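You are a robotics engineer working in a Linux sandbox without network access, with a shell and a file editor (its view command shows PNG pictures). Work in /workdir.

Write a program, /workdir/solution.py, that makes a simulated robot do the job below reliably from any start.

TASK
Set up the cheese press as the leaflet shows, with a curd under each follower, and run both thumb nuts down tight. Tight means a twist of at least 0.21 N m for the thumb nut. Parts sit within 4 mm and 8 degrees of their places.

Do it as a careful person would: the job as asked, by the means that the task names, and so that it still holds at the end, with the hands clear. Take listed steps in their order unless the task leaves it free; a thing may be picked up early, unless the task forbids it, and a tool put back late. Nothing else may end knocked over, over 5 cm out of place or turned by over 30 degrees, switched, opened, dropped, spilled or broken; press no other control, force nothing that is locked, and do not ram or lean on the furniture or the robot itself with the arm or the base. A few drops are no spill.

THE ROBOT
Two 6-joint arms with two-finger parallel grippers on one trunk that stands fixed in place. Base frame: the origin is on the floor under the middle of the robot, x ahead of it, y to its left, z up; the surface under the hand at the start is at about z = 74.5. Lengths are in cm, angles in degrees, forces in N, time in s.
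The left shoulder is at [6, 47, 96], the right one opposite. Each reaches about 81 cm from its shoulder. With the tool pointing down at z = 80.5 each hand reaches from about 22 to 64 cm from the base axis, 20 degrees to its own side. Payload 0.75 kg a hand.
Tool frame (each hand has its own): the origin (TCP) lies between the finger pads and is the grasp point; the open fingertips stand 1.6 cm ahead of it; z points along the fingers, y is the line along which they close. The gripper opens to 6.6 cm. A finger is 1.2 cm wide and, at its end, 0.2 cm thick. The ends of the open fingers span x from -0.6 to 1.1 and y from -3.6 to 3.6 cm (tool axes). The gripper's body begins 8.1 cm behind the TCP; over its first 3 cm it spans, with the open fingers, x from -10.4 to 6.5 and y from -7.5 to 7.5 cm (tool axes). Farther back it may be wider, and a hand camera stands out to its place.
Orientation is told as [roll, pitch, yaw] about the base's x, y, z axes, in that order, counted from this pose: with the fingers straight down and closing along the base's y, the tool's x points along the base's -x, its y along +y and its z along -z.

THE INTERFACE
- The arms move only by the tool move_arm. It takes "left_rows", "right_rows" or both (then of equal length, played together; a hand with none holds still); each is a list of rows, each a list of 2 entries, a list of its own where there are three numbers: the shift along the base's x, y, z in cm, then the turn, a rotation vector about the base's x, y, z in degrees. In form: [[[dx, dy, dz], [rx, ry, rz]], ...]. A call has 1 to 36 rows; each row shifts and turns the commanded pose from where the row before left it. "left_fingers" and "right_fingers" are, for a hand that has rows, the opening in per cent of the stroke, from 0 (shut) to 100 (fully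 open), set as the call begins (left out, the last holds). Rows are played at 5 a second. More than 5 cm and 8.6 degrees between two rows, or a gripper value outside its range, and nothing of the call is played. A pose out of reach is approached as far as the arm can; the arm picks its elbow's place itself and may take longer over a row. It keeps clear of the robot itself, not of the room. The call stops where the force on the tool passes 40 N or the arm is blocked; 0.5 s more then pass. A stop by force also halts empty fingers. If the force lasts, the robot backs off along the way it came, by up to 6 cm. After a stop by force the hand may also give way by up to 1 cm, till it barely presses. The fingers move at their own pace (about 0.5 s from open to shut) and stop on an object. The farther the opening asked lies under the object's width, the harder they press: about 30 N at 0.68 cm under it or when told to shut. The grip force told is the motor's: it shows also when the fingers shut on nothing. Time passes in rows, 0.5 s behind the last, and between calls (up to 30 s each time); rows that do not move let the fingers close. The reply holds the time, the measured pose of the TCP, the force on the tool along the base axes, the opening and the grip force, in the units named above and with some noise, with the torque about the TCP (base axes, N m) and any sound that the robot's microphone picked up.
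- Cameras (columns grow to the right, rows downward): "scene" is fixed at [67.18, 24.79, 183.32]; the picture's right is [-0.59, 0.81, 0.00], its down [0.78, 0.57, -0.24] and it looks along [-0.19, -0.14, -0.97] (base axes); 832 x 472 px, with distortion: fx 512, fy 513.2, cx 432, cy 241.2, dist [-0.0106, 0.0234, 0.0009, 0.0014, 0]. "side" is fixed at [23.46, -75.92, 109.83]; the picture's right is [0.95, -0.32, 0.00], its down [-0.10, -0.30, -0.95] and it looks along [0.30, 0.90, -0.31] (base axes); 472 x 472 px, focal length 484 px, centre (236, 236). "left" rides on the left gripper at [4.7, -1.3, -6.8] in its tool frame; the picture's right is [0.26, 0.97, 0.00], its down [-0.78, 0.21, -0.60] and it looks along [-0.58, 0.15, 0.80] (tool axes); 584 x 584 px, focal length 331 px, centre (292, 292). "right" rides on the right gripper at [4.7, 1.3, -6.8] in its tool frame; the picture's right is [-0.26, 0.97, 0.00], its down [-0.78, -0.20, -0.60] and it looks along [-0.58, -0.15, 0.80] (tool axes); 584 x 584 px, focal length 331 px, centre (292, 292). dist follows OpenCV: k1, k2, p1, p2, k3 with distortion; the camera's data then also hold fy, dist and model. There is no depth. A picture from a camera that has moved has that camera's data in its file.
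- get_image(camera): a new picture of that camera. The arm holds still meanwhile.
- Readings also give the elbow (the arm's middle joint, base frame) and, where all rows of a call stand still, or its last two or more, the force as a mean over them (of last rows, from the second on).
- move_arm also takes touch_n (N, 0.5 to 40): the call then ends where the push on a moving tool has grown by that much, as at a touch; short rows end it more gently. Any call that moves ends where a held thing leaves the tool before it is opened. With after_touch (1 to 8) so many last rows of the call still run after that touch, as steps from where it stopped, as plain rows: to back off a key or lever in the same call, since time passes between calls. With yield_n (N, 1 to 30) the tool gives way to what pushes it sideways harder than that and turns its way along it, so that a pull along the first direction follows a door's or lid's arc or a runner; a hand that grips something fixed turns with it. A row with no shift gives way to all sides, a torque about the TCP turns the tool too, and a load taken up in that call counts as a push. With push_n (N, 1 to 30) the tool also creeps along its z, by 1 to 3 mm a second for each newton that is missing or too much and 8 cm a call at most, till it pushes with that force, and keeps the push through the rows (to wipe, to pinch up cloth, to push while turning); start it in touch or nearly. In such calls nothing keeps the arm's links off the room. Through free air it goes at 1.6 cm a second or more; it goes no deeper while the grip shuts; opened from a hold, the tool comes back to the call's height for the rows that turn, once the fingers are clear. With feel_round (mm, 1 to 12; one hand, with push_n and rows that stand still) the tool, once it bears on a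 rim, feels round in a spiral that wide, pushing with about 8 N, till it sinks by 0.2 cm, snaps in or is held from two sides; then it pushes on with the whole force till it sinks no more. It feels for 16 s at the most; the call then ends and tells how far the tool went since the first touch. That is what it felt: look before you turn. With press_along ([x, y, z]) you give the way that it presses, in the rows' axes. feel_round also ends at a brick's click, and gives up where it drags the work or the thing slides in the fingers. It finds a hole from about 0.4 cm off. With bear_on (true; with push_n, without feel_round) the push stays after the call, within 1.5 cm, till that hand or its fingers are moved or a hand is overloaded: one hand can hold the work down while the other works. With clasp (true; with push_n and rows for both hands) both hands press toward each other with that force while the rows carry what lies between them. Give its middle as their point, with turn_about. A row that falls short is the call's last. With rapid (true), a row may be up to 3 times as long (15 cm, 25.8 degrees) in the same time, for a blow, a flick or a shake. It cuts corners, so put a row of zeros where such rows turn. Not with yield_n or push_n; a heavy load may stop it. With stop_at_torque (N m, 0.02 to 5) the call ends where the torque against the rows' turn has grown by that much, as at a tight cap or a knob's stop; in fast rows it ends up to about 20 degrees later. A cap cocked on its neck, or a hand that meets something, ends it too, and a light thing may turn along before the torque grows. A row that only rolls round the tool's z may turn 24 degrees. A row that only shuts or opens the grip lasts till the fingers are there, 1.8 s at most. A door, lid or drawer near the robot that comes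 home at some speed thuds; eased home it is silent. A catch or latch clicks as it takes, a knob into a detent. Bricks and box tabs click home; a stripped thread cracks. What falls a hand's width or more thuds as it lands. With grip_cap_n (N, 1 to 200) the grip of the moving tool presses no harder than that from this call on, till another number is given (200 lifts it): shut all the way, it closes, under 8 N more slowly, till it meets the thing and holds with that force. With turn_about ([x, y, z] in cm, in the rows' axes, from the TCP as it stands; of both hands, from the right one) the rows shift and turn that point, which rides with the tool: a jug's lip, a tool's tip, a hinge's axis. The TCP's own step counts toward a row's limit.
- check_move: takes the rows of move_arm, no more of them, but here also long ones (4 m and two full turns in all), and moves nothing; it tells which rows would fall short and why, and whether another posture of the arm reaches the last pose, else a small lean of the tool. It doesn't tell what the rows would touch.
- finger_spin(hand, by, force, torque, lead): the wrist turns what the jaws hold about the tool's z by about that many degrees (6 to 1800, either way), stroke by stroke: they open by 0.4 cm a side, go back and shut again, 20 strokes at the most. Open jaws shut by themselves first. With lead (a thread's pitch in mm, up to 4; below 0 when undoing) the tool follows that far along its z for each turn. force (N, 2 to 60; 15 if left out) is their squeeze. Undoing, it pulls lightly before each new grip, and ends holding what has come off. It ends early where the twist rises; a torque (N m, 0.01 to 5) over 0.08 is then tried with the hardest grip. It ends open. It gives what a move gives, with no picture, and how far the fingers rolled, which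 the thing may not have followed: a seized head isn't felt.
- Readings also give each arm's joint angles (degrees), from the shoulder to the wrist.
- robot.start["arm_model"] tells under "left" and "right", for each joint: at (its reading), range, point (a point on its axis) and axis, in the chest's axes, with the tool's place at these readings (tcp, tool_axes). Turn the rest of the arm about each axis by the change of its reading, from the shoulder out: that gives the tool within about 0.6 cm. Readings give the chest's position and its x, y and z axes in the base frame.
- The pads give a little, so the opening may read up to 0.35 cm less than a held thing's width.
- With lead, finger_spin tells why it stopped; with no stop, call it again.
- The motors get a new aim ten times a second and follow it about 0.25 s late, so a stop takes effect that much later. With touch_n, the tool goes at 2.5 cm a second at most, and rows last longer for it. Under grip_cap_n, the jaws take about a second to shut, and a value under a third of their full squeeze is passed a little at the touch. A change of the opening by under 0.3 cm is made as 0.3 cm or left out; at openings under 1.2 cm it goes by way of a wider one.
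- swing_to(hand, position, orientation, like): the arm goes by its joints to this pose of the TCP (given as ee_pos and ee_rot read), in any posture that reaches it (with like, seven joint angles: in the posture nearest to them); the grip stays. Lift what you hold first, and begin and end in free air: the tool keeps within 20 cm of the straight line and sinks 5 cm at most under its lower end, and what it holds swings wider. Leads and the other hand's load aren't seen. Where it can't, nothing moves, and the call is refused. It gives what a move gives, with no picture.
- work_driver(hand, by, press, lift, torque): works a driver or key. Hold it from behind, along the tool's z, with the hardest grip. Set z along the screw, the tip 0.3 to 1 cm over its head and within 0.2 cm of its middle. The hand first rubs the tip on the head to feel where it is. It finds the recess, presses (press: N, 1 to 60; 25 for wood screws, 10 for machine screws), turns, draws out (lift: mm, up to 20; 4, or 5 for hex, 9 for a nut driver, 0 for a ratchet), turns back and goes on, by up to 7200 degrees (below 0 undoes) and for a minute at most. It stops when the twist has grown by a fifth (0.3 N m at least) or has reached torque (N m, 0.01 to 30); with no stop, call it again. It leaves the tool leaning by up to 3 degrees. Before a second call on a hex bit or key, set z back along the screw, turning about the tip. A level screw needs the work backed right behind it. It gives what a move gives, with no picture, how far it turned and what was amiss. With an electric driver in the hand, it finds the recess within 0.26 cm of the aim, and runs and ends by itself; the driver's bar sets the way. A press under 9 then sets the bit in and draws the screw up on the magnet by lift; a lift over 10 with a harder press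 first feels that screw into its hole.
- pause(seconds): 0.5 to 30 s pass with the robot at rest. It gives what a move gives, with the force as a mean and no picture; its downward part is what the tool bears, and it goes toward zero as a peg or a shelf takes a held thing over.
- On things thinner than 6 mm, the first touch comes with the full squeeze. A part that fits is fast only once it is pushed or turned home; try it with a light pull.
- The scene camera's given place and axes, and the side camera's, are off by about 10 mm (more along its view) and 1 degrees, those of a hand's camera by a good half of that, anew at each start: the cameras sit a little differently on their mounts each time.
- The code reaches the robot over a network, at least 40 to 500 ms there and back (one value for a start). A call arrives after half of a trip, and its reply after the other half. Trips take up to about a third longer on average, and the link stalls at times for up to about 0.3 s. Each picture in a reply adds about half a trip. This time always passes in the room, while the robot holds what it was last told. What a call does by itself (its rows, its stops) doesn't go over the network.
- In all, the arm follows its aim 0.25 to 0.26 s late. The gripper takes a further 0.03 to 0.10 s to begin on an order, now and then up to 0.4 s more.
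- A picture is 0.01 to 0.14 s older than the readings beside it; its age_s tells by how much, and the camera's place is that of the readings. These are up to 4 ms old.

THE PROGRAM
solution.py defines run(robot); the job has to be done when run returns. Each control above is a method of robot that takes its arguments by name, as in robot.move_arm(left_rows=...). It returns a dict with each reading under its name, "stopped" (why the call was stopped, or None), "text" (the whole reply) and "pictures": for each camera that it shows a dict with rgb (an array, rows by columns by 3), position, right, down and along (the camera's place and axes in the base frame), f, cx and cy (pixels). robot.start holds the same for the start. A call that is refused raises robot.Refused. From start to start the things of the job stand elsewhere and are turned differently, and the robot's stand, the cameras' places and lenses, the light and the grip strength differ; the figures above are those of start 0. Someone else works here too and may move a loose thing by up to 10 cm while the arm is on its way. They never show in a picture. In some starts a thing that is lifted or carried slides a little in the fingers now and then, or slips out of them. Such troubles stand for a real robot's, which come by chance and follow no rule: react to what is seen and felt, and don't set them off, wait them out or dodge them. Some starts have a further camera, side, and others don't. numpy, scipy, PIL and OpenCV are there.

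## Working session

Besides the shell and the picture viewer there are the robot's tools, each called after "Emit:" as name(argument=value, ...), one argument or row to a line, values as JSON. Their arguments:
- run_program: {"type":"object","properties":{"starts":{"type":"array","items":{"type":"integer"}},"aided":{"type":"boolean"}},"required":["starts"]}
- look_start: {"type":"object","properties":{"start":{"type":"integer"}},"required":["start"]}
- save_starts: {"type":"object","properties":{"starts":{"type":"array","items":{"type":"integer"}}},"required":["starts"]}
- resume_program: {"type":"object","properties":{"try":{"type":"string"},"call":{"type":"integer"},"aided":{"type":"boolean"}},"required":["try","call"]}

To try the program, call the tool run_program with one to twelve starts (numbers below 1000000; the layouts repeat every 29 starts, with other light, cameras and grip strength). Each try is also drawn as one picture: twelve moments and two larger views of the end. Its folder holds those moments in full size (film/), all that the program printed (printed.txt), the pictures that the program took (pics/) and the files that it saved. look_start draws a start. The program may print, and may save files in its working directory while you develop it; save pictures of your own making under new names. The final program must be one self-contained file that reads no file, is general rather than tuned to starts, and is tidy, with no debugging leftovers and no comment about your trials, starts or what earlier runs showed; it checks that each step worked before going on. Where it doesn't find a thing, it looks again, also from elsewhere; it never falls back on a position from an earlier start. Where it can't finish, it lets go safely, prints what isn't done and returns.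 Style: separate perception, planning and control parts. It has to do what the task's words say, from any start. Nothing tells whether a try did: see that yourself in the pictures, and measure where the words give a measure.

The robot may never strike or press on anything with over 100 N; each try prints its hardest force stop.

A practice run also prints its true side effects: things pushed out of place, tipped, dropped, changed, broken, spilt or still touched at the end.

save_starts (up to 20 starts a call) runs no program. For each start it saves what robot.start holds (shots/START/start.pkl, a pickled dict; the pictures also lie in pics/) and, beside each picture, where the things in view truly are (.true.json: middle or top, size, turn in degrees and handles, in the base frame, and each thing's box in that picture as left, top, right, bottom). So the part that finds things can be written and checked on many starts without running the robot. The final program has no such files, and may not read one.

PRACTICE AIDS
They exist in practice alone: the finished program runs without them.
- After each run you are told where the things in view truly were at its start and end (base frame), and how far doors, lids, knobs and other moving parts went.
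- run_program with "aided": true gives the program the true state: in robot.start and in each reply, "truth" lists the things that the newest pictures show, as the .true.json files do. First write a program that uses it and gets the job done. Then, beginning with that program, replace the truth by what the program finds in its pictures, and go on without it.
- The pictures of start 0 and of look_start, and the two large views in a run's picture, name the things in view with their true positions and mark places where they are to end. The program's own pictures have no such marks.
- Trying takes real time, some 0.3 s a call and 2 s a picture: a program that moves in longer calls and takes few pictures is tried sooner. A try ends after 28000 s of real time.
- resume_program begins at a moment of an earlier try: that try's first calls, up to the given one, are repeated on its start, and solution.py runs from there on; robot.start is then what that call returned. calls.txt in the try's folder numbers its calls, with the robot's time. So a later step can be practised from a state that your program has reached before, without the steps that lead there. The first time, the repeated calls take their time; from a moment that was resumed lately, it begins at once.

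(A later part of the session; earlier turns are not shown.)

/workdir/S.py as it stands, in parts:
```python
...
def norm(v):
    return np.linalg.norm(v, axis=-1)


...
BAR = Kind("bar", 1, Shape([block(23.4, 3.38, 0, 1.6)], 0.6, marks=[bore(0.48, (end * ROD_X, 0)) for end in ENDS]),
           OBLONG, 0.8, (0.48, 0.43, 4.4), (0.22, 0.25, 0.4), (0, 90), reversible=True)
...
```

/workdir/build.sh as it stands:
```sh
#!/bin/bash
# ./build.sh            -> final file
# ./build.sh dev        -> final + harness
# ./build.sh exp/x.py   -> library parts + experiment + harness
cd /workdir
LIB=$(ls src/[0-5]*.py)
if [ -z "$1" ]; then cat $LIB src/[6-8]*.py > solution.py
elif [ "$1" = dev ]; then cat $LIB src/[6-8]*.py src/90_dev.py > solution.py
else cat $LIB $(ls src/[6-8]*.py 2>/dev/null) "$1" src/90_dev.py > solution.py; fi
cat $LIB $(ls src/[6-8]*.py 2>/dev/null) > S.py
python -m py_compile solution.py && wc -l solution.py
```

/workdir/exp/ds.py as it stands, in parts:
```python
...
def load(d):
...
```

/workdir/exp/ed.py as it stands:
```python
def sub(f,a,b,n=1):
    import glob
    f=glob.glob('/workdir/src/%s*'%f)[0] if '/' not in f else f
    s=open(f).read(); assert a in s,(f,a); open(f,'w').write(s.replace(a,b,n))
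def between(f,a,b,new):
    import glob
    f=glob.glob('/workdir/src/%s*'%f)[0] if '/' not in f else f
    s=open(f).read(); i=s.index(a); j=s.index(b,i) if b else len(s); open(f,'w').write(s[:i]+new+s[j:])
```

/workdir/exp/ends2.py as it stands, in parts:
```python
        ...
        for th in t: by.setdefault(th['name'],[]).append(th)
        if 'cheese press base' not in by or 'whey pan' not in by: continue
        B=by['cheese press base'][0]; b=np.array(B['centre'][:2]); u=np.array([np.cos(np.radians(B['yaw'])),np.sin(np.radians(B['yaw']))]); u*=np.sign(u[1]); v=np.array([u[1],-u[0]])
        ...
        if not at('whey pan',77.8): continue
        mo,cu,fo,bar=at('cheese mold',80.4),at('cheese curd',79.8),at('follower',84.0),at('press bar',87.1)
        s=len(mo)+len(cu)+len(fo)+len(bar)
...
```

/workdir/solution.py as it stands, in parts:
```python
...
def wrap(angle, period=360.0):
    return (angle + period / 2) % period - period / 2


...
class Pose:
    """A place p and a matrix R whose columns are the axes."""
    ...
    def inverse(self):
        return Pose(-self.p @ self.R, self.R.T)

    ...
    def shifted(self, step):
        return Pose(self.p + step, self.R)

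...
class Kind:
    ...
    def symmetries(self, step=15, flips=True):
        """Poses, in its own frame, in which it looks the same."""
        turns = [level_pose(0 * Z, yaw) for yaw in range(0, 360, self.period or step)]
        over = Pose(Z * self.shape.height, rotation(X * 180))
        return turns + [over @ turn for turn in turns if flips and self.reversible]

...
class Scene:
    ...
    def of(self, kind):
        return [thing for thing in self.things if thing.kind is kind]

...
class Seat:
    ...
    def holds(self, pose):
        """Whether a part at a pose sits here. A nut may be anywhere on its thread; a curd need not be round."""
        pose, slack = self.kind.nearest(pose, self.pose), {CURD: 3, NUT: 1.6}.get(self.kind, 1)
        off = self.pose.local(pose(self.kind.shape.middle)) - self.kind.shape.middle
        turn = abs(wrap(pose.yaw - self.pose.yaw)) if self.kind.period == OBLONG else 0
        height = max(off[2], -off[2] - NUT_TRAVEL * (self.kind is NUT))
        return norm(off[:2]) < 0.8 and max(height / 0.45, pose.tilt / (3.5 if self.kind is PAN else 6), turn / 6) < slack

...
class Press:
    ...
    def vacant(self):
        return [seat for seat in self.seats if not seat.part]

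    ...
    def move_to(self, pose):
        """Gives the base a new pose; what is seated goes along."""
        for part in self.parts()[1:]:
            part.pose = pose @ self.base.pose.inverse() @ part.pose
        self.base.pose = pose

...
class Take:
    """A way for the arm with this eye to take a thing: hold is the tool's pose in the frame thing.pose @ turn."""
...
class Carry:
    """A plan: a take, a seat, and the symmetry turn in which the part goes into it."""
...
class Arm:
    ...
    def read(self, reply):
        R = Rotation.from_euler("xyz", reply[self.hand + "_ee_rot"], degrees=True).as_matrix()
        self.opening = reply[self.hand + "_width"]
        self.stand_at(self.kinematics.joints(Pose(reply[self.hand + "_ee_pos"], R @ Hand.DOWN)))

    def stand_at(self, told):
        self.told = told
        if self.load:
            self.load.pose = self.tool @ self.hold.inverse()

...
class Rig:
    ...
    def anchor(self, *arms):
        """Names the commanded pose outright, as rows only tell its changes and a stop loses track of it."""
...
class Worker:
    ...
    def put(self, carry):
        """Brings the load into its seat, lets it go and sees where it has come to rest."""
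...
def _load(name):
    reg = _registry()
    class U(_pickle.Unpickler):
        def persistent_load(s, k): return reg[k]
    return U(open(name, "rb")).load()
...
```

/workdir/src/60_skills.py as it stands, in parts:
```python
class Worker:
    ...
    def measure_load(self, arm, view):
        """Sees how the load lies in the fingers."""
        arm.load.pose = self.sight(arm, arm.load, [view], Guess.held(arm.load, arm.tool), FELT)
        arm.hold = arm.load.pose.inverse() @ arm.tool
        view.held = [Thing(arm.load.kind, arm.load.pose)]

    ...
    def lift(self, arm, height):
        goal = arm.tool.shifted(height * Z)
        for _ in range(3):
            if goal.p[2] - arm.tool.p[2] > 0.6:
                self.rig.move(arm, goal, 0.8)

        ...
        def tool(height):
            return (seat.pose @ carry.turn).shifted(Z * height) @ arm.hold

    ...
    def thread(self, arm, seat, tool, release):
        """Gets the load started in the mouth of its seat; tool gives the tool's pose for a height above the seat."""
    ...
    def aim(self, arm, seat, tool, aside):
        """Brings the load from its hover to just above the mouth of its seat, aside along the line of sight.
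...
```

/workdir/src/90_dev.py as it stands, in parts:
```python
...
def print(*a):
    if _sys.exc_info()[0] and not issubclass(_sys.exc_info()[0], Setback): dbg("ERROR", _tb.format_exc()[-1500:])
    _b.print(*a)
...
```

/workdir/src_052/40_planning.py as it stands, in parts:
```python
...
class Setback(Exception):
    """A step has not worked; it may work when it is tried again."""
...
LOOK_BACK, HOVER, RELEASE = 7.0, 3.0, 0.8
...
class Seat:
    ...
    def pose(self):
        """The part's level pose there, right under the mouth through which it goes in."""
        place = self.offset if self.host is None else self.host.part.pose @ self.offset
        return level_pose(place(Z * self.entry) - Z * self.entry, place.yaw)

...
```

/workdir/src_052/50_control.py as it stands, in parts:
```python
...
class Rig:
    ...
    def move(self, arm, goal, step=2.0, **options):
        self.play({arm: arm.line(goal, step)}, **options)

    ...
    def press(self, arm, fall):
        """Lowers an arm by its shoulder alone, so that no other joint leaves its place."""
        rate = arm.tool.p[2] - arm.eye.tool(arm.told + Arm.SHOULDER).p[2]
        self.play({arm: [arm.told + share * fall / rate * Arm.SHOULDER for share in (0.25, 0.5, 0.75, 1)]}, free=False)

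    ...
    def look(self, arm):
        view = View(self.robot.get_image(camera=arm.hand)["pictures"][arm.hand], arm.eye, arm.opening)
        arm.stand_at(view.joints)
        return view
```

View /workdir/v/a.png

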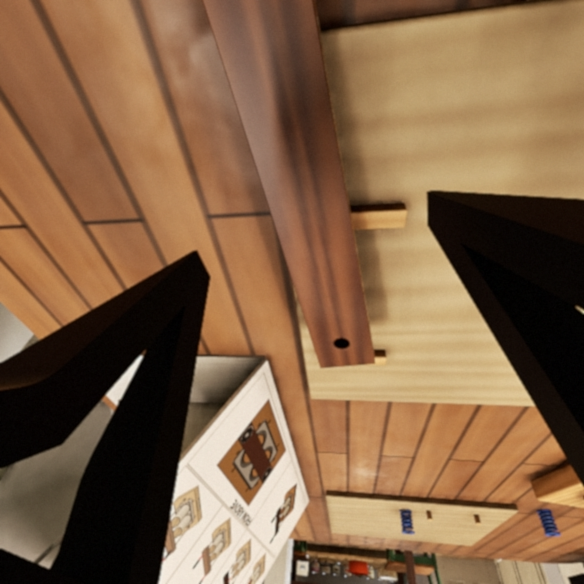

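```bash
cd /workdir; python - <<'E'
from PIL import Image
import glob,pickle
start,log=pickle.load(open('runs/053_start118/log.pkl','rb'))
shots=[i+1 for i,(n,k,o) in enumerate(log) if n=='get_image']
fs=sorted(f for f in glob.glob('runs/053_start118/pics/*.png') if not f.split('/')[-1].startswith('000'))
print(len(shots),len(fs))
m=dict(zip(shots,fs))
pick=[m[c] for c in shots if 310<=c<=332][-3:]
print([c for c in shots if 310<=c<=332],pick)
im=Image.new('RGB',(584*len(pick),584))
for i,f in enumerate(pick): im.paste(Image.open(f),(584*i,0))
im.resize((1500,500)).save('v/a.png')
E
sed -n '/^class Guess/,/^def [a-z]/p' src/25_fit.py; sed -n '/^def confirm/,/^def find_press/p' src/*.py; sed -n '/^def grip_at/,/^def [a-z]/p' src/40_planning.py; sed -n '/^BAR = /,/^SPRING/p' src/10_shapes.py
```

```text
397 397
[311, 325, 332] ['runs/053_start118/pics/351_right.png', 'runs/053_start118/pics/365_right.png', 'runs/053_start118/pics/373_right.png']
class Guess:
    """A pose that is expected, and how far a point of the part, the pivot, may shift and turn from it along some axes."""

    def __init__(self, pose, shift, turn, pivot, axes=np.eye(3)):
        self.pose, self.pivot, self.doubt = pose, pivot, 2 * np.max(shift)
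        self.scale = np.kron(np.eye(2), axes.T) / np.r_[np.ones(3) * shift, np.ones(3) * turn][:, None]

    @classmethod
    def vague(cls, kind, pose, doubt):
        """For a part that may lie anyhow near a pose."""
        turn = np.degrees(doubt / kind.shape.radius)
        if kind.flat:
            return cls(level_pose([*pose.p[:2], TABLE_Z], pose.yaw), (doubt, doubt, 0.25), (0.4, 0.4, turn), kind.shape.middle)
        return cls(pose, doubt, turn, kind.shape.middle)

    @classmethod
    def resting(cls, thing, doubt):
        """For a thing that stands where it was seen or put, give or take doubt."""
        turn = min(np.degrees(doubt / 2 / thing.shape.radius), 4)
        tilt = 0.25 if thing.kind.flat else min(turn, 2)
        return cls(thing.pose, (doubt / 2, doubt / 2, min(doubt / 2, 0.15)), (tilt, tilt, turn), thing.shape.middle)

    @classmethod
    def held(cls, thing, tool):
        """For a thing between the pads, along which it may slide and turn. They also square a pan's wall and a nut's lobes."""
        across = tool.R[:, 1]
        along = thing.pose.R[:, 0] if thing.kind.period == OBLONG else unit(np.cross(across, thing.pose.axis))
        turn = (5 if thing.kind is PAN else 1.5, 2, 8 if thing.kind is NUT else 1)
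        return cls(thing.pose, (0.15, 0.08, 0.15), turn, thing.pose.local(tool.p), np.c_[along, across, np.cross(along, across)])

    def variants(self):
        """Guesses round this one, each off in one way."""
        changes = 1.5 * np.linalg.inv(self.scale).T
        for change in (*changes, *-changes):
            variant = copy.copy(self)
            variant.pose = self.pose.turned(change[3:], self.pose(self.pivot)).shifted(change[:3])
            yield variant

    def departure(self, pose):
        return self.scale @ np.r_[pose(self.pivot) - self.pose(self.pivot), rotation_vector(pose.R @ self.pose.R.T)]

    def surprise(self, pose):
        """How much more support a pose needs than the expected one."""
        return min(0.03 * np.log1p(self.departure(pose) ** 2).sum(), 0.28)


def fit(kind, pose, views, others=(), doubt=0.8, guess=None):
def confirm(thing, views, things, need):
    """A thing's pose if it is about where it was, else None."""
    others = [other for other in things if other is not thing]
    return refit(thing.kind, Guess.resting(thing, 0.6), best_views(views, thing), others, need)


def find_press_again(scene, press, views, relief):
def grip_at(kind, hold):
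    """The grip that the fingers have on a part at a hold."""
    return BAR_BY_FACES if kind is BAR and abs(hold.R[2, 1]) > 0.8 else GRIPS[kind]


class Seat:
    """Where a part belongs: at an offset from the part in another seat, its host, or from the origin.

    The part meets the first edge entry above that place. The tool may lean by lean at most.
    run is the angle by which a nut has been turned down there.
    """

    def __init__(self, kind, host, offset, entry, lean=90):
        self.kind, self.host, self.offset, self.entry, self.lean = kind, host, offset, entry, lean
        self.part, self.run = None, 0.0

    @property
    def pose(self):
        """The part's level pose there, right under the mouth through which it goes in."""
        place = self.offset if self.host is None else self.host.part.pose @ self.offset
        return level_pose(place(Z * self.entry) - Z * self.entry, place.yaw)

    def holds(self, pose):
        """Whether a part at a pose sits here. A nut may be anywhere on its thread; a curd need not be round."""
        pose, slack = self.kind.nearest(pose, self.pose), {CURD: 3, NUT: 1.6}.get(self.kind, 1)
        off = self.pose.local(pose(self.kind.shape.middle)) - self.kind.shape.middle
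        turn = abs(wrap(pose.yaw - self.pose.yaw)) if self.kind.period == OBLONG else 0
        height = max(off[2], -off[2] - NUT_TRAVEL * (self.kind is NUT))
        return norm(off[:2]) < 0.8 and max(height / 0.45, pose.tilt / (3.5 if self.kind is PAN else 6), turn / 6) < slack

    def is_blocked_by(self, thing):
        """Whether a thing lies in this place or in the way into it."""
        return any(thing.gap(Thing(self.kind, self.pose.shifted(Z * up))) < -0.1 for up in np.arange(0, self.entry + 0.5, 0.5))

    def turns(self, take):
        """The poses, from this place, in which a part may be let go. A bar held by its faces is tipped, so that it falls flat."""
        if take.grip is BAR_BY_FACES:
            return [] if self.host else BAR_TIPPED
        return self.kind.symmetries(flips=False) if 180 - take.hold.tilt <= self.lean else []

    def release(self, turn, hold):
        """How high above its place the part is let go, so that the fingers stay off a bare top or a mold's rim."""
        lowest = (turn @ hold)(Hand.points(grip_at(self.kind, hold).width + RELEASE)[0])[:, 2].min()
        if self.host is None:
            return max(0, 0.2 - lowest)
        return max(0, self.entry + 0.65 - lowest) if self.kind is CURD else 0


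class Press:
    """The base, and the seats of the other parts in the leaflet's order."""

    def __init__(self, base):
        def pair(kind, x, z, entry, **options):
            return [Seat(kind, stand, Pose((end * x, 0, z)), entry, **options) for end in ENDS]

        stand = Seat(BASE, None, base.pose, 0)
        stand.part = self.base = base
        curd_top = MOLD_FLOOR + CURD.shape.height
        knob_top = DECK + PAN_FLOOR + curd_top + FOLLOWER.shape.height
        bar_top = knob_top + BAR.shape.height
        molds = pair(MOLD, RING_X, DECK + PAN_FLOOR, 0.9)
        self.seats = [Seat(PAN, stand, Pose(Z * DECK), 0.92),
                      *molds,
                      *[Seat(CURD, mold, Pose(Z * MOLD_FLOOR), MOLD.shape.height - MOLD_FLOOR) for mold in molds],
                      *[Seat(FOLLOWER, mold, Pose(Z * curd_top), MOLD.shape.height - curd_top) for mold in molds],
                      Seat(BAR, stand, Pose(Z * knob_top), ROD_TOP - knob_top),
                      *pair(SPRING, ROD_X, bar_top, ROD_TOP - bar_top),
                      *pair(NUT, ROD_X, ROD_TOP - 0.45, 0.45, lean=6)]

    def parts(self):
        return [self.base] + [seat.part for seat in self.seats if seat.part]

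    def vacant(self):
        return [seat for seat in self.seats if not seat.part]

    def shows(self, seat):
        """Whether a seat holds a part with no other over it."""
        later = [other for other in self.seats[self.seats.index(seat) + 1:] if other.part]
        return seat.part and all(norm((other.pose.p - seat.pose.p)[:2]) > max(other.kind.shape.radius, seat.kind.shape.radius) for other in later)

    def move_to(self, pose):
        """Gives the base a new pose; what is seated goes along."""
        for part in self.parts()[1:]:
            part.pose = pose @ self.base.pose.inverse() @ part.pose
        self.base.pose = pose

    def drag(self, rod, to):
        """Moves the press as a push does that takes a point of one rod to another place: it pivots about the other rod."""
        pivot = 2 * self.base.pose.p - rod
        turn = wrap(azimuth(to - pivot) - azimuth(rod - pivot))
        self.move_to(self.base.pose.turned(Z * turn, rod).shifted((to - rod) * (1, 1, 0)))


class Take:
    """A way for the arm with this eye to take a thing: hold is the tool's pose in the frame thing.pose @ turn."""

    def __init__(self, cost, eye, thing, turn, hold, risk):
        self.cost, self.eye, self.thing, self.turn, self.hold, self.risk = cost, eye, thing, turn, hold, risk

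    @property
    def tool(self):
        return self.thing.pose @ self.turn @ self.hold

    @property
    def grip(self):
        return grip_at(self.thing.kind, self.hold)


def find_takes(scene, eyes, thing, spread=8):
BAR = Kind("bar", 1, Shape([block(23.4, 3.38, 0, 1.6)], 0.6, marks=[bore(0.48, (end * ROD_X, 0)) for end in ENDS]),
           OBLONG, 0.8, (0.48, 0.43, 4.4), (0.22, 0.25, 0.4), (0, 90), reversible=True)
SPRING = Kind("spring", 2, Shape([Solid([(0.92, 1.5), (0.92, 2.7), (0.98, 3), (0.44, 3), (0.44, 0), (0.98, 0), (0.92, 0.3), (0.92, 1.5)])], 0.15),
```

View /workdir/v/a.png

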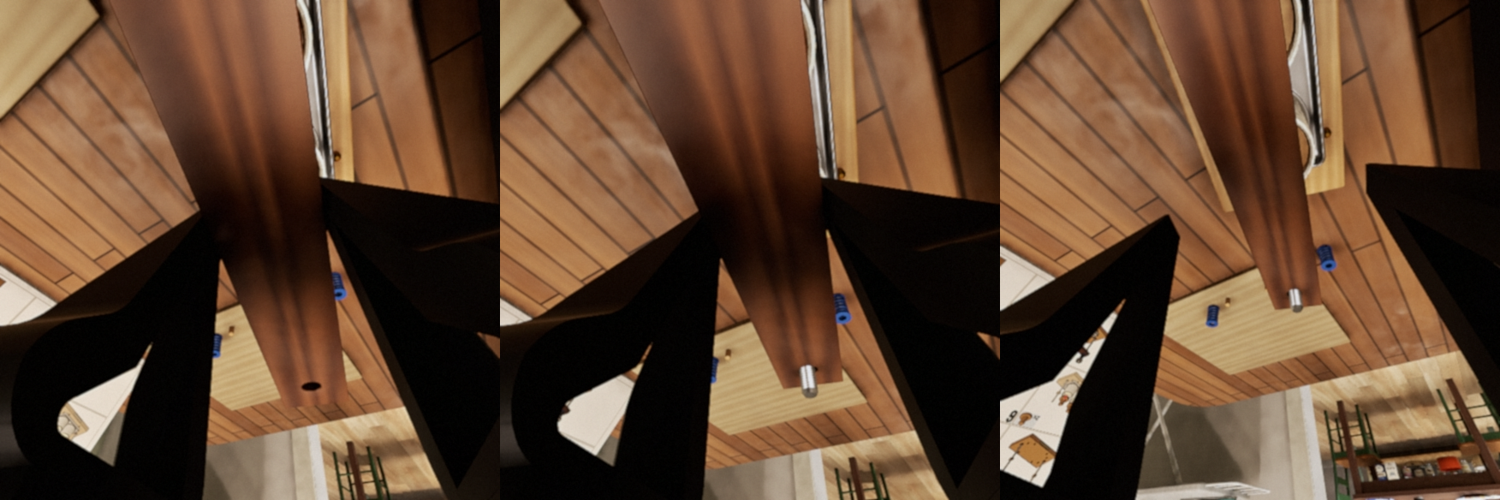

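```bash
cd /workdir; python exp/ends2.py 053; python exp/ends.py 053 | head -12 | cut -c1-150; for r in 033 035 041 047 053; do for d in runs/${r}_*; do awk -v d=$d '/PUT [a-z]+( pan| nut)? lean/{on=($0!~/RELAY/); k=$4; s=""; n=0; m=0} on&&/play.*rows 4 free False/{n++; if(n==2)m=1; match($0,/off \[[^]]*\]/); o=substr($0,RSTART+5,RLENGTH-6); split(o,a," "); s=s" "a[3]} on&&n==2&&/fit#/&&m==1{match($0,/tilt [0-9.]*/); t=substr($0,RSTART+5,RLENGTH-5); s=s" ("$2" t"t")"; m=2} on&&/settle/{s=s" S"; n=0} on&&/PUT off|SETBACK/{if(s~/\(/&&k!="bar")print substr(d,6),k,s; on=0}' $d/dev.txt; done; done | cut -c1-140 | head -50
```

```text
0 11 pan [0.26 0.04] [0.4  0.71]
1 12 pan [ 0.53 -0.03] [0.47 0.58] mold [ 0.56 -0.21] [0.46 0.68]
2 12 pan [ 0.58 -0.38] [0.45 0.48] mold [ 1.   -0.77] [0.79 0.51]
3 12 pan [ 0.58 -0.38] [0.45 0.48] mold [ 0.73 -0.59] [0.98 0.63] curd [-0.25 -0.63] [2.05 1.76]
4 12 pan [ 0.59 -0.46] [0.46 0.47] mold [ 0.35 -0.62] [0.8  0.67] curd [ 0.02 -0.78] [1.98 1.47]
5 12 pan [ 0.42 -0.62] [0.63 0.45] mold [ 0.04 -0.7 ] [0.74 0.57] curd [-0.3  -0.83] [1.9  1.04]
6 12 pan [ 0.21 -0.7 ] [0.67 0.51] mold [-0.02 -0.51] [0.7  0.66] curd [-0.4  -0.73] [1.61 1.05]
7 11 pan [-0.13 -0.78] [0.7  0.39] mold [-0.18 -0.6 ] [0.82 0.74] curd [-0.42 -0.97] [1.77 1.04]
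053_start116 pan [-1. -1.] mold [-1.1 -0.6  0.1 -0.4] curd-mold [-2.  0.  0.  0.] |curd| [3.2 0.4] |foll| [0.4 0.4]
053_start117 pan [ 0.3 -1.2] mold [ 0.  -0.1 -0.4 -1.4] curd-mold [1.  0.1 1.9 1.2] |curd| [1.  1.5] |foll| [1.5 0.7]
053_start119 pan [0. 0.] mold [-0.1  0.   0.1 -1. ] curd-mold [-2. -1.  0. -2.] |curd| [2.3 3. ] |foll| [1.  1.3]
053_start120 pan [ 1.  -0.2] mold [ 0.8 -0.   0.3 -1.4] curd-mold [-0.8 -2.1  1.9  1.2] |curd| [2.1 2.2] |foll| [1.8 0.5]
053_start121 pan [-1. -1.] mold [-1.2 -1.8 -0.9 -1.1] curd-mold [-1.   0.  -2.  -0.9] |curd| [2.8 3.6] |foll| [2.2 0.9]
053_start122 pan [-0.1 -1. ] mold [ 0.4 -0.7 -0.6 -0.2] curd-mold [-2.1 -0.7  2.  -0.3] |curd| [2.2 1.5] |foll| [0.6 0.6]
053_start123 pan [-0. -1.] mold [0.  0.5 0.7 0.3] curd-mold [ 1.7 -1.5 -1.9  0.5] |curd| [2.  1.5] |foll| [1.  1.6]
053_start124 pan [ 0.9 -1.1] mold [-0.3 -1.3  0.1 -1.7] curd-mold [ 0.9 -1.1  0.1  2. ] |curd| [2.5 0.4] |foll| [2.5 1.7]
053_start127 pan [-0.1 -0.7] mold [ 0.5 -0.7 -0.7 -0.8] curd-mold [-2.1 -0.7 -1.1 -0.9] |curd| [2.2 2.4] |foll| [0.7 1. ]
053_start144 pan [ 0.3 -1.2] mold [ 0.9 -0.2  1.4 -1.6] curd-mold [ 1.3 -0.5  0.5  1.3] |curd| [2.3 2. ] |foll| [0.9 1. ]
053_start147 pan [-1.  -0.8] mold [-1.9 -0.2 -0.8 -0.2] curd-mold [ 0.5 -2.2 -2.2 -0.5] |curd| [2.8 3. ] |foll| [2.9 0.5]
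pan mean [-0.1 -0.8] std [0.7 0.4] r pct [0.7 1.2 1.4 1.4 1.4] n 11
033_start0 curd  S -0.11 -0.21 (base t0.1)
033_start22 whey  S 0.78 0.98 (whey t0.4)
033_start23 mold  S 1.15 1.66 (mold t0.2) S 1.15 1.66 (mold t0.5) S 1.14 1.63 (mold t0.6) S 1.14 1.65
033_start23 mold  S 1.13 1.63 (mold t0.2) S 1.11 1.61 (mold t0.5) S 1.14 1.64 (mold t0.8) S 1.18 1.67
033_start23 mold  S 0.78 1.04 (mold t2.9)
033_start8 whey  S 0.84 1.08 (whey t3.6)
035_start32 thumb  S 0.71 1.21 (thumb t0.2) S 0.71 1.19 (thumb t0.2) S 0.88 1.15 (thumb t0.3) S 0.53
035_start33 whey  S 0.99 1.27 (whey t0.5) S 0.57
035_start56 mold  S 0.79 1.05 (mold t2.2)
041_start106 whey  S 1.28 1.69 (whey t0.7) S 0.4
041_start109 mold  S 0.82 1.26 (mold t3.6) S 0.7
041_start109 spring  S 1.56 2.02 (spring t1.1) S 1.39 1.84 (spring t0.6) S 1.36 1.83 (spring t0.8) S 1.56 2.01
041_start109 thumb  S 0.92 1.41 (thumb t0.5) S 0.49
041_start110 whey  S 0.76 1.03 (whey t2.7)
041_start111 whey  S 0.76 0.94 (whey t2.2)
041_start111 spring  S 1.11 0.53 (spring t10.9)
041_start113 thumb  S 0.7 0.93 (thumb t0.4)
041_start114 mold  S 0.76 1. (mold t1.4)
041_start115 curd  S -0.28 0.18 (base t0.1)
041_start142 curd  S -0.31 -0.24 (base t0.1)
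047_start118 whey  S 0.98 1.29 (whey t0.7) S 0.34
047_start119 mold  S 0.76 1. (mold t4.5)
047_start123 curd  S -0.31 -0.08 (base t0.1)
047_start124 thumb  S 0.61 1.11 (thumb t2.5)
047_start128 whey  S 1.01 1.15 (whey t0.4)
047_start128 mold  S 0.8 1. (mold t1.1)
047_start128 spring  S 0.91 0.99 (spring t0.9)
053_start119 curd  S -0.28 0.06 (base t0.2)
053_start120 curd  S 0.08 0.07 (base t0.1)
053_start123 whey  S 0.76 1.09 (whey t0.6)
053_start124 curd  S 0.08 -0.03 (base t0.1)
053_start144 mold  S 1.07 1.56 (mold t0.6) S 1.09 1.58 (mold t0.4) S 0.45
```

```bash
cd /workdir; export OMP_NUM_THREADS=1; PYTHONPATH=exp python - <<'E'
from ed import *
between('60','    def thread(self, arm, seat, tool, release):','    def aim(self, arm, seat, tool, aside):','''    def thread(self, arm, seat, tool, release):
        """Gets the load started in the mouth of its seat; tool gives the tool's pose for a height above the seat.

        A bar that goes on askew wedges on the rods. So it is always looked at, and never pressed harder.
        """
        def enters(beyond):
            self.rig.press(arm, arm.tool.p[2] - tool(seat.entry - depth).p[2] + beyond)
            return is_in()

        def is_in():
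            return arm.tool.p[2] < tool(seat.entry - 0.7 * depth + 0.18).p[2]

        def is_askew():
            return seat.kind is BAR and arm.load.pose.tilt > 3.5

        def looks_right():
            self.measure_load(arm, self.rig.look(arm))
            return is_in() and norm((arm.load.middle - seat.pose.p)[:2]) < 0.7 and not is_askew()

        depth = min(seat.entry - release, 1.2)
        for aside in (0, 0, 0.12, -0.12):
            self.aim(arm, seat, tool, aside)
            entered = enters(0.3)
            if looks_right() if seat.kind is BAR else entered or enters(0.8) and looks_right():
                return
            if is_askew():
                self.rig.move(arm, tool(seat.entry + 0.3), 0.4, free=False)
            self.lift(arm, tool(seat.entry + HOVER).p[2] - arm.tool.p[2])
        raise Setback(f"the {seat.kind.name} does not go into its place")

''')
E
sed -n '/def thread/,/def aim/p' src/60_skills.py | tail -8; ls runs/053_start118/ck_*; grep -n -E "checkpoint|REACH right bar" runs/053_start118/dev.txt | tail -8; sed -n '/^class Rig/,/def play/p' src/50_control.py; sed -n '/^def plan_direct/,/^def /p' src/40_planning.py; sed -n 320,327p runs/053_start118/calls.txt
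```

```text
            if looks_right() if seat.kind is BAR else entered or enters(0.8) and looks_right():
                return
            if is_askew():
                self.rig.move(arm, tool(seat.entry + 0.3), 0.4, free=False)
            self.lift(arm, tool(seat.entry + HOVER).p[2] - arm.tool.p[2])
        raise Setback(f"the {seat.kind.name} does not go into its place")

    def aim(self, arm, seat, tool, aside):
runs/053_start118/ck_115.pkl
runs/053_start118/ck_138.pkl
runs/053_start118/ck_161.pkl
runs/053_start118/ck_194.pkl
runs/053_start118/ck_228.pkl
runs/053_start118/ck_254.pkl
runs/053_start118/ck_290.pkl
runs/053_start118/ck_332.pkl
runs/053_start118/ck_41.pkl
runs/053_start118/ck_453.pkl
runs/053_start118/ck_575.pkl
runs/053_start118/ck_58.pkl
runs/053_start118/ck_699.pkl
runs/053_start118/ck_85.pkl
203:checkpoint 228 time 507.6 cpu 142
230:checkpoint 254 time 558.6 cpu 150
257:checkpoint 290 time 624.5 cpu 160
258:[290 624s] REACH right bar lean 5 roll -5 p [0.3  0.09 1.85] cost 1.7 tool tilt 10
286:checkpoint 332 time 709.4 cpu 171
396:checkpoint 453 time 1014.4 cpu 454
503:checkpoint 575 time 1347.9 cpu 723
602:checkpoint 699 time 1681.7 cpu 967
class Rig:
    """Both arms and the calls to the robot."""

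    STILL = [[0, 0, 0], [0, 0, 0]]

    def __init__(self, robot):
        self.robot, self.reply = robot, robot.start
        self.arms = [Arm(hand, robot.start) for hand in HANDS]
        self.eyes = [arm.eye for arm in self.arms]

    def call(self, name, **arguments):
        self.reply = getattr(self.robot, name)(**arguments)
        for arm in self.arms:
            arm.read(self.reply)
        return self.reply

    def play(self, paths, free=True, **options):
def plan_direct(scene, takes, seat):
    """The easiest carry that brings a thing straight into a seat."""
    def surcharge(option):
        take, turn = option
        heights = np.linspace(seat.release(turn, take.hold), seat.entry + HOVER, 6)
        way = [(seat.pose @ turn @ take.hold).shifted(Z * height) for height in heights]
        away = [way[0].backed(back) for back in (2, 4, LOOK_BACK)]
        if np.isinf(strain(take.eye, way[0]) + strain(take.eye, way[-1]) + strain(take.eye, away[-1])):
            return np.inf
        short_stroke = max(0, take.eye.told_joints(way[0])[5] + 30) / 80 if seat.host and seat.kind is NUT else 0
        return short_stroke + scene.without(take.thing).crowding(way + away, take.grip.width + RELEASE)

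    at_entry = seat.pose.shifted(Z * seat.entry)
    cost, option = cheapest([(take.cost + (2 * take.risk if seat.host else 0) + 1.5 * strain(take.eye, at_entry @ turn @ take.hold), (take, turn))
                             for take in takes for turn in seat.turns(take)], surcharge)
    return Carry(cost, option[0], seat, option[1]) if option else Carry(cost)


def free_spots(scene, thing):
320 687.4 s move_arm
321 688.9 s move_arm
322 690.6 s move_arm
323 692.7 s move_arm
324 694.8 s move_arm
325 695.1 s get_image
326 698.8 s move_arm
327 702.0 s move_arm
```

```bash
cd /workdir; export OMP_NUM_THREADS=1; PYTHONPATH=exp python - <<'E'
from ed import *
sub('60','''            entered = enters(0.3)
            if looks_right() if seat.kind is BAR else entered or enters(0.8) and looks_right():
                return
''','''            if seat.kind is BAR:
                enters(0.3)
                started = looks_right()
            else:
                started = enters(0.3) or enters(0.8) and looks_right()
            if started:
                return
''')
E
cat > exp/wedge.py <<'E'

def _resumed(robot):
    job = _load("/workdir/runs/053_start118/ck_290.pkl"); job.troubles = Setback, robot.Refused, ValueError, RuntimeError
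    return job
def _truth(tag):
    for t in SPY.truth or []:
        if t["name"] in ("press bar", "cheese press base"): _b.print(tag, t["name"], t["centre"], t["yaw"], t["tilt"])
def _main(job):
    fits = _load("/workdir/runs/053_start118/fits.pkl")
    rig, w = job.rig, job.worker
    rig.reply = SPY.start
    for a in rig.arms: a.read(SPY.start)
    arm, bar = rig.arms[1], w.scene.of(BAR)[0]
    w.press.move_to(fits[106][2]); w.base_heights[arm] = fits[106][2].p[2]
    bar.pose = fits[105][2]
    arm.load, arm.hold = bar, bar.pose.inverse() @ arm.eye.tool(fits[105][3][0].joints)
    arm.stand_at(arm.told)
    rig.anchor(*rig.arms)
    seat = w.press.vacant()[0]
    turn = min(BAR.symmetries(flips=False), key=lambda t: abs(wrap((seat.pose @ t).yaw - bar.pose.yaw)))
    tool = lambda h: (seat.pose @ turn).shifted(Z * h) @ arm.hold
    w.measure_load(arm, rig.look(arm)); _truth("wedged"); _b.print("tilt", bar.pose.tilt)
    rig.move(arm, tool(seat.entry + 0.3), 0.4, free=False)
    rig.look(arm); _truth("levelled")
    w.lift(arm, tool(seat.entry + HOVER).p[2] - arm.tool.p[2])
    rig.look(arm); _truth("lifted")
    w.put(Carry(0, Take(0, arm.eye, bar, Pose(), arm.hold, 0), seat, turn)); _truth("put")
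    _b.print(seat.holds(bar.pose))
E
./build.sh dev; cat exp/wedge.py >> solution.py
```

```text
2512 solution.py
```

Emit:
resume_program(
  try="053_start118",
  call=324,
  aided=true,
)

```text
start 118: the program ran to its end; ended at 748 s after 33 calls; force stops 0; side effects: none; picture: runs/054_start118/film.png
truly, at the start (base frame, cm): cheese press base middle [52.4, 2.4, 83.3], turned -172.0 degrees; whey pan middle [60.0, 40.4, 76.3], turned -95.0 degrees; cheese mold middle [49.4, 49.5, 78.1], turned -158.0 degrees; cheese curd middle [62.5, -12.5, 77.5], turned 129.0 degrees; follower middle [43.5, -12.0, 77.7], turned 63.0 degrees; cheese mold middle [50.0, 32.5, 78.5], turned -90.0 degrees; cheese curd middle [55.5, -24.5, 77.5], turned -90.0 degrees; follower middle [47.0, -24.0, 77.7], turned 154.0 degrees; press bar middle [66.0, -32.8, 76.8], turned 99.0 degrees; press spring middle [54.9, 24.8, 77.0], turned 129.0 degrees; press spring middle [35.0, 23.0, 76.0], turned 135.0 degrees; thumb nut middle [51.0, -38.3, 75.8], turned -179.0 degrees; thumb nut middle [44.5, -38.6, 75.5], turned 23.0 degrees; second cheese press parts board middle [53.5, -24.0, 75.4], turned -90.0 degrees; first cheese press parts board middle [53.5, 34.0, 75.6], turned -90.0 degrees
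truly, at the end (base frame, cm): cheese press base middle [32.1, 0.2, 83.3], turned -107.0 degrees; whey pan middle [32.1, 0.3, 77.8], turned -107.0 degrees; cheese mold middle [33.2, 3.8, 80.4], turned 141.0 degrees; cheese curd middle [33.2, 3.9, 79.8], turned 127.0 degrees; follower middle [33.1, 3.8, 84.0], turned 95.0 degrees; cheese mold middle [30.9, -3.3, 80.4], turned 180.0 degrees; cheese curd middle [30.8, -3.5, 79.8], turned -89.0 degrees; follower middle [30.8, -3.3, 84.0], turned 158.0 degrees; press bar middle [32.2, 0.3, 87.1], turned 73.0 degrees; press spring middle [54.9, 24.8, 77.0], turned 129.0 degrees; press spring middle [35.0, 23.0, 76.0], turned 135.0 degrees; thumb nut middle [51.0, -38.4, 75.8], turned -179.0 degrees; thumb nut middle [44.5, -38.6, 75.5], turned 23.0 degrees; first cheese press parts board middle [53.5, 34.0, 75.6], turned -90.0 degrees; second cheese press parts board middle [53.5, -24.0, 75.4], turned -90.0 degrees
wedged cheese press base [32.1, 0.2, 83.3] -107.0 0
wedged press bar [32.2, 0.3, 91.2] 73.0 7
tilt 6.356257761714944
levelled cheese press base [32.1, 0.2, 83.3] -107.0 0
levelled press bar [32.2, 0.3, 93.0] 73.0 2
lifted cheese press base [32.1, 0.2, 83.3] -107.0 0
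lifted press bar [32.2, 0.2, 96.0] 73.0 2
put cheese press base [32.1, 0.2, 83.3] -107.0 0
put press bar [32.2, 0.3, 87.1] 73.0 0
True
```

```bash
cd /workdir; export OMP_NUM_THREADS=1; cp -r src src_055; ./build.sh; python exp/lint.py solution.py; grep -c -E "dbg|_wrap|pickle|truth" solution.py
```

```text
2396 solution.py
longest 146
0
```

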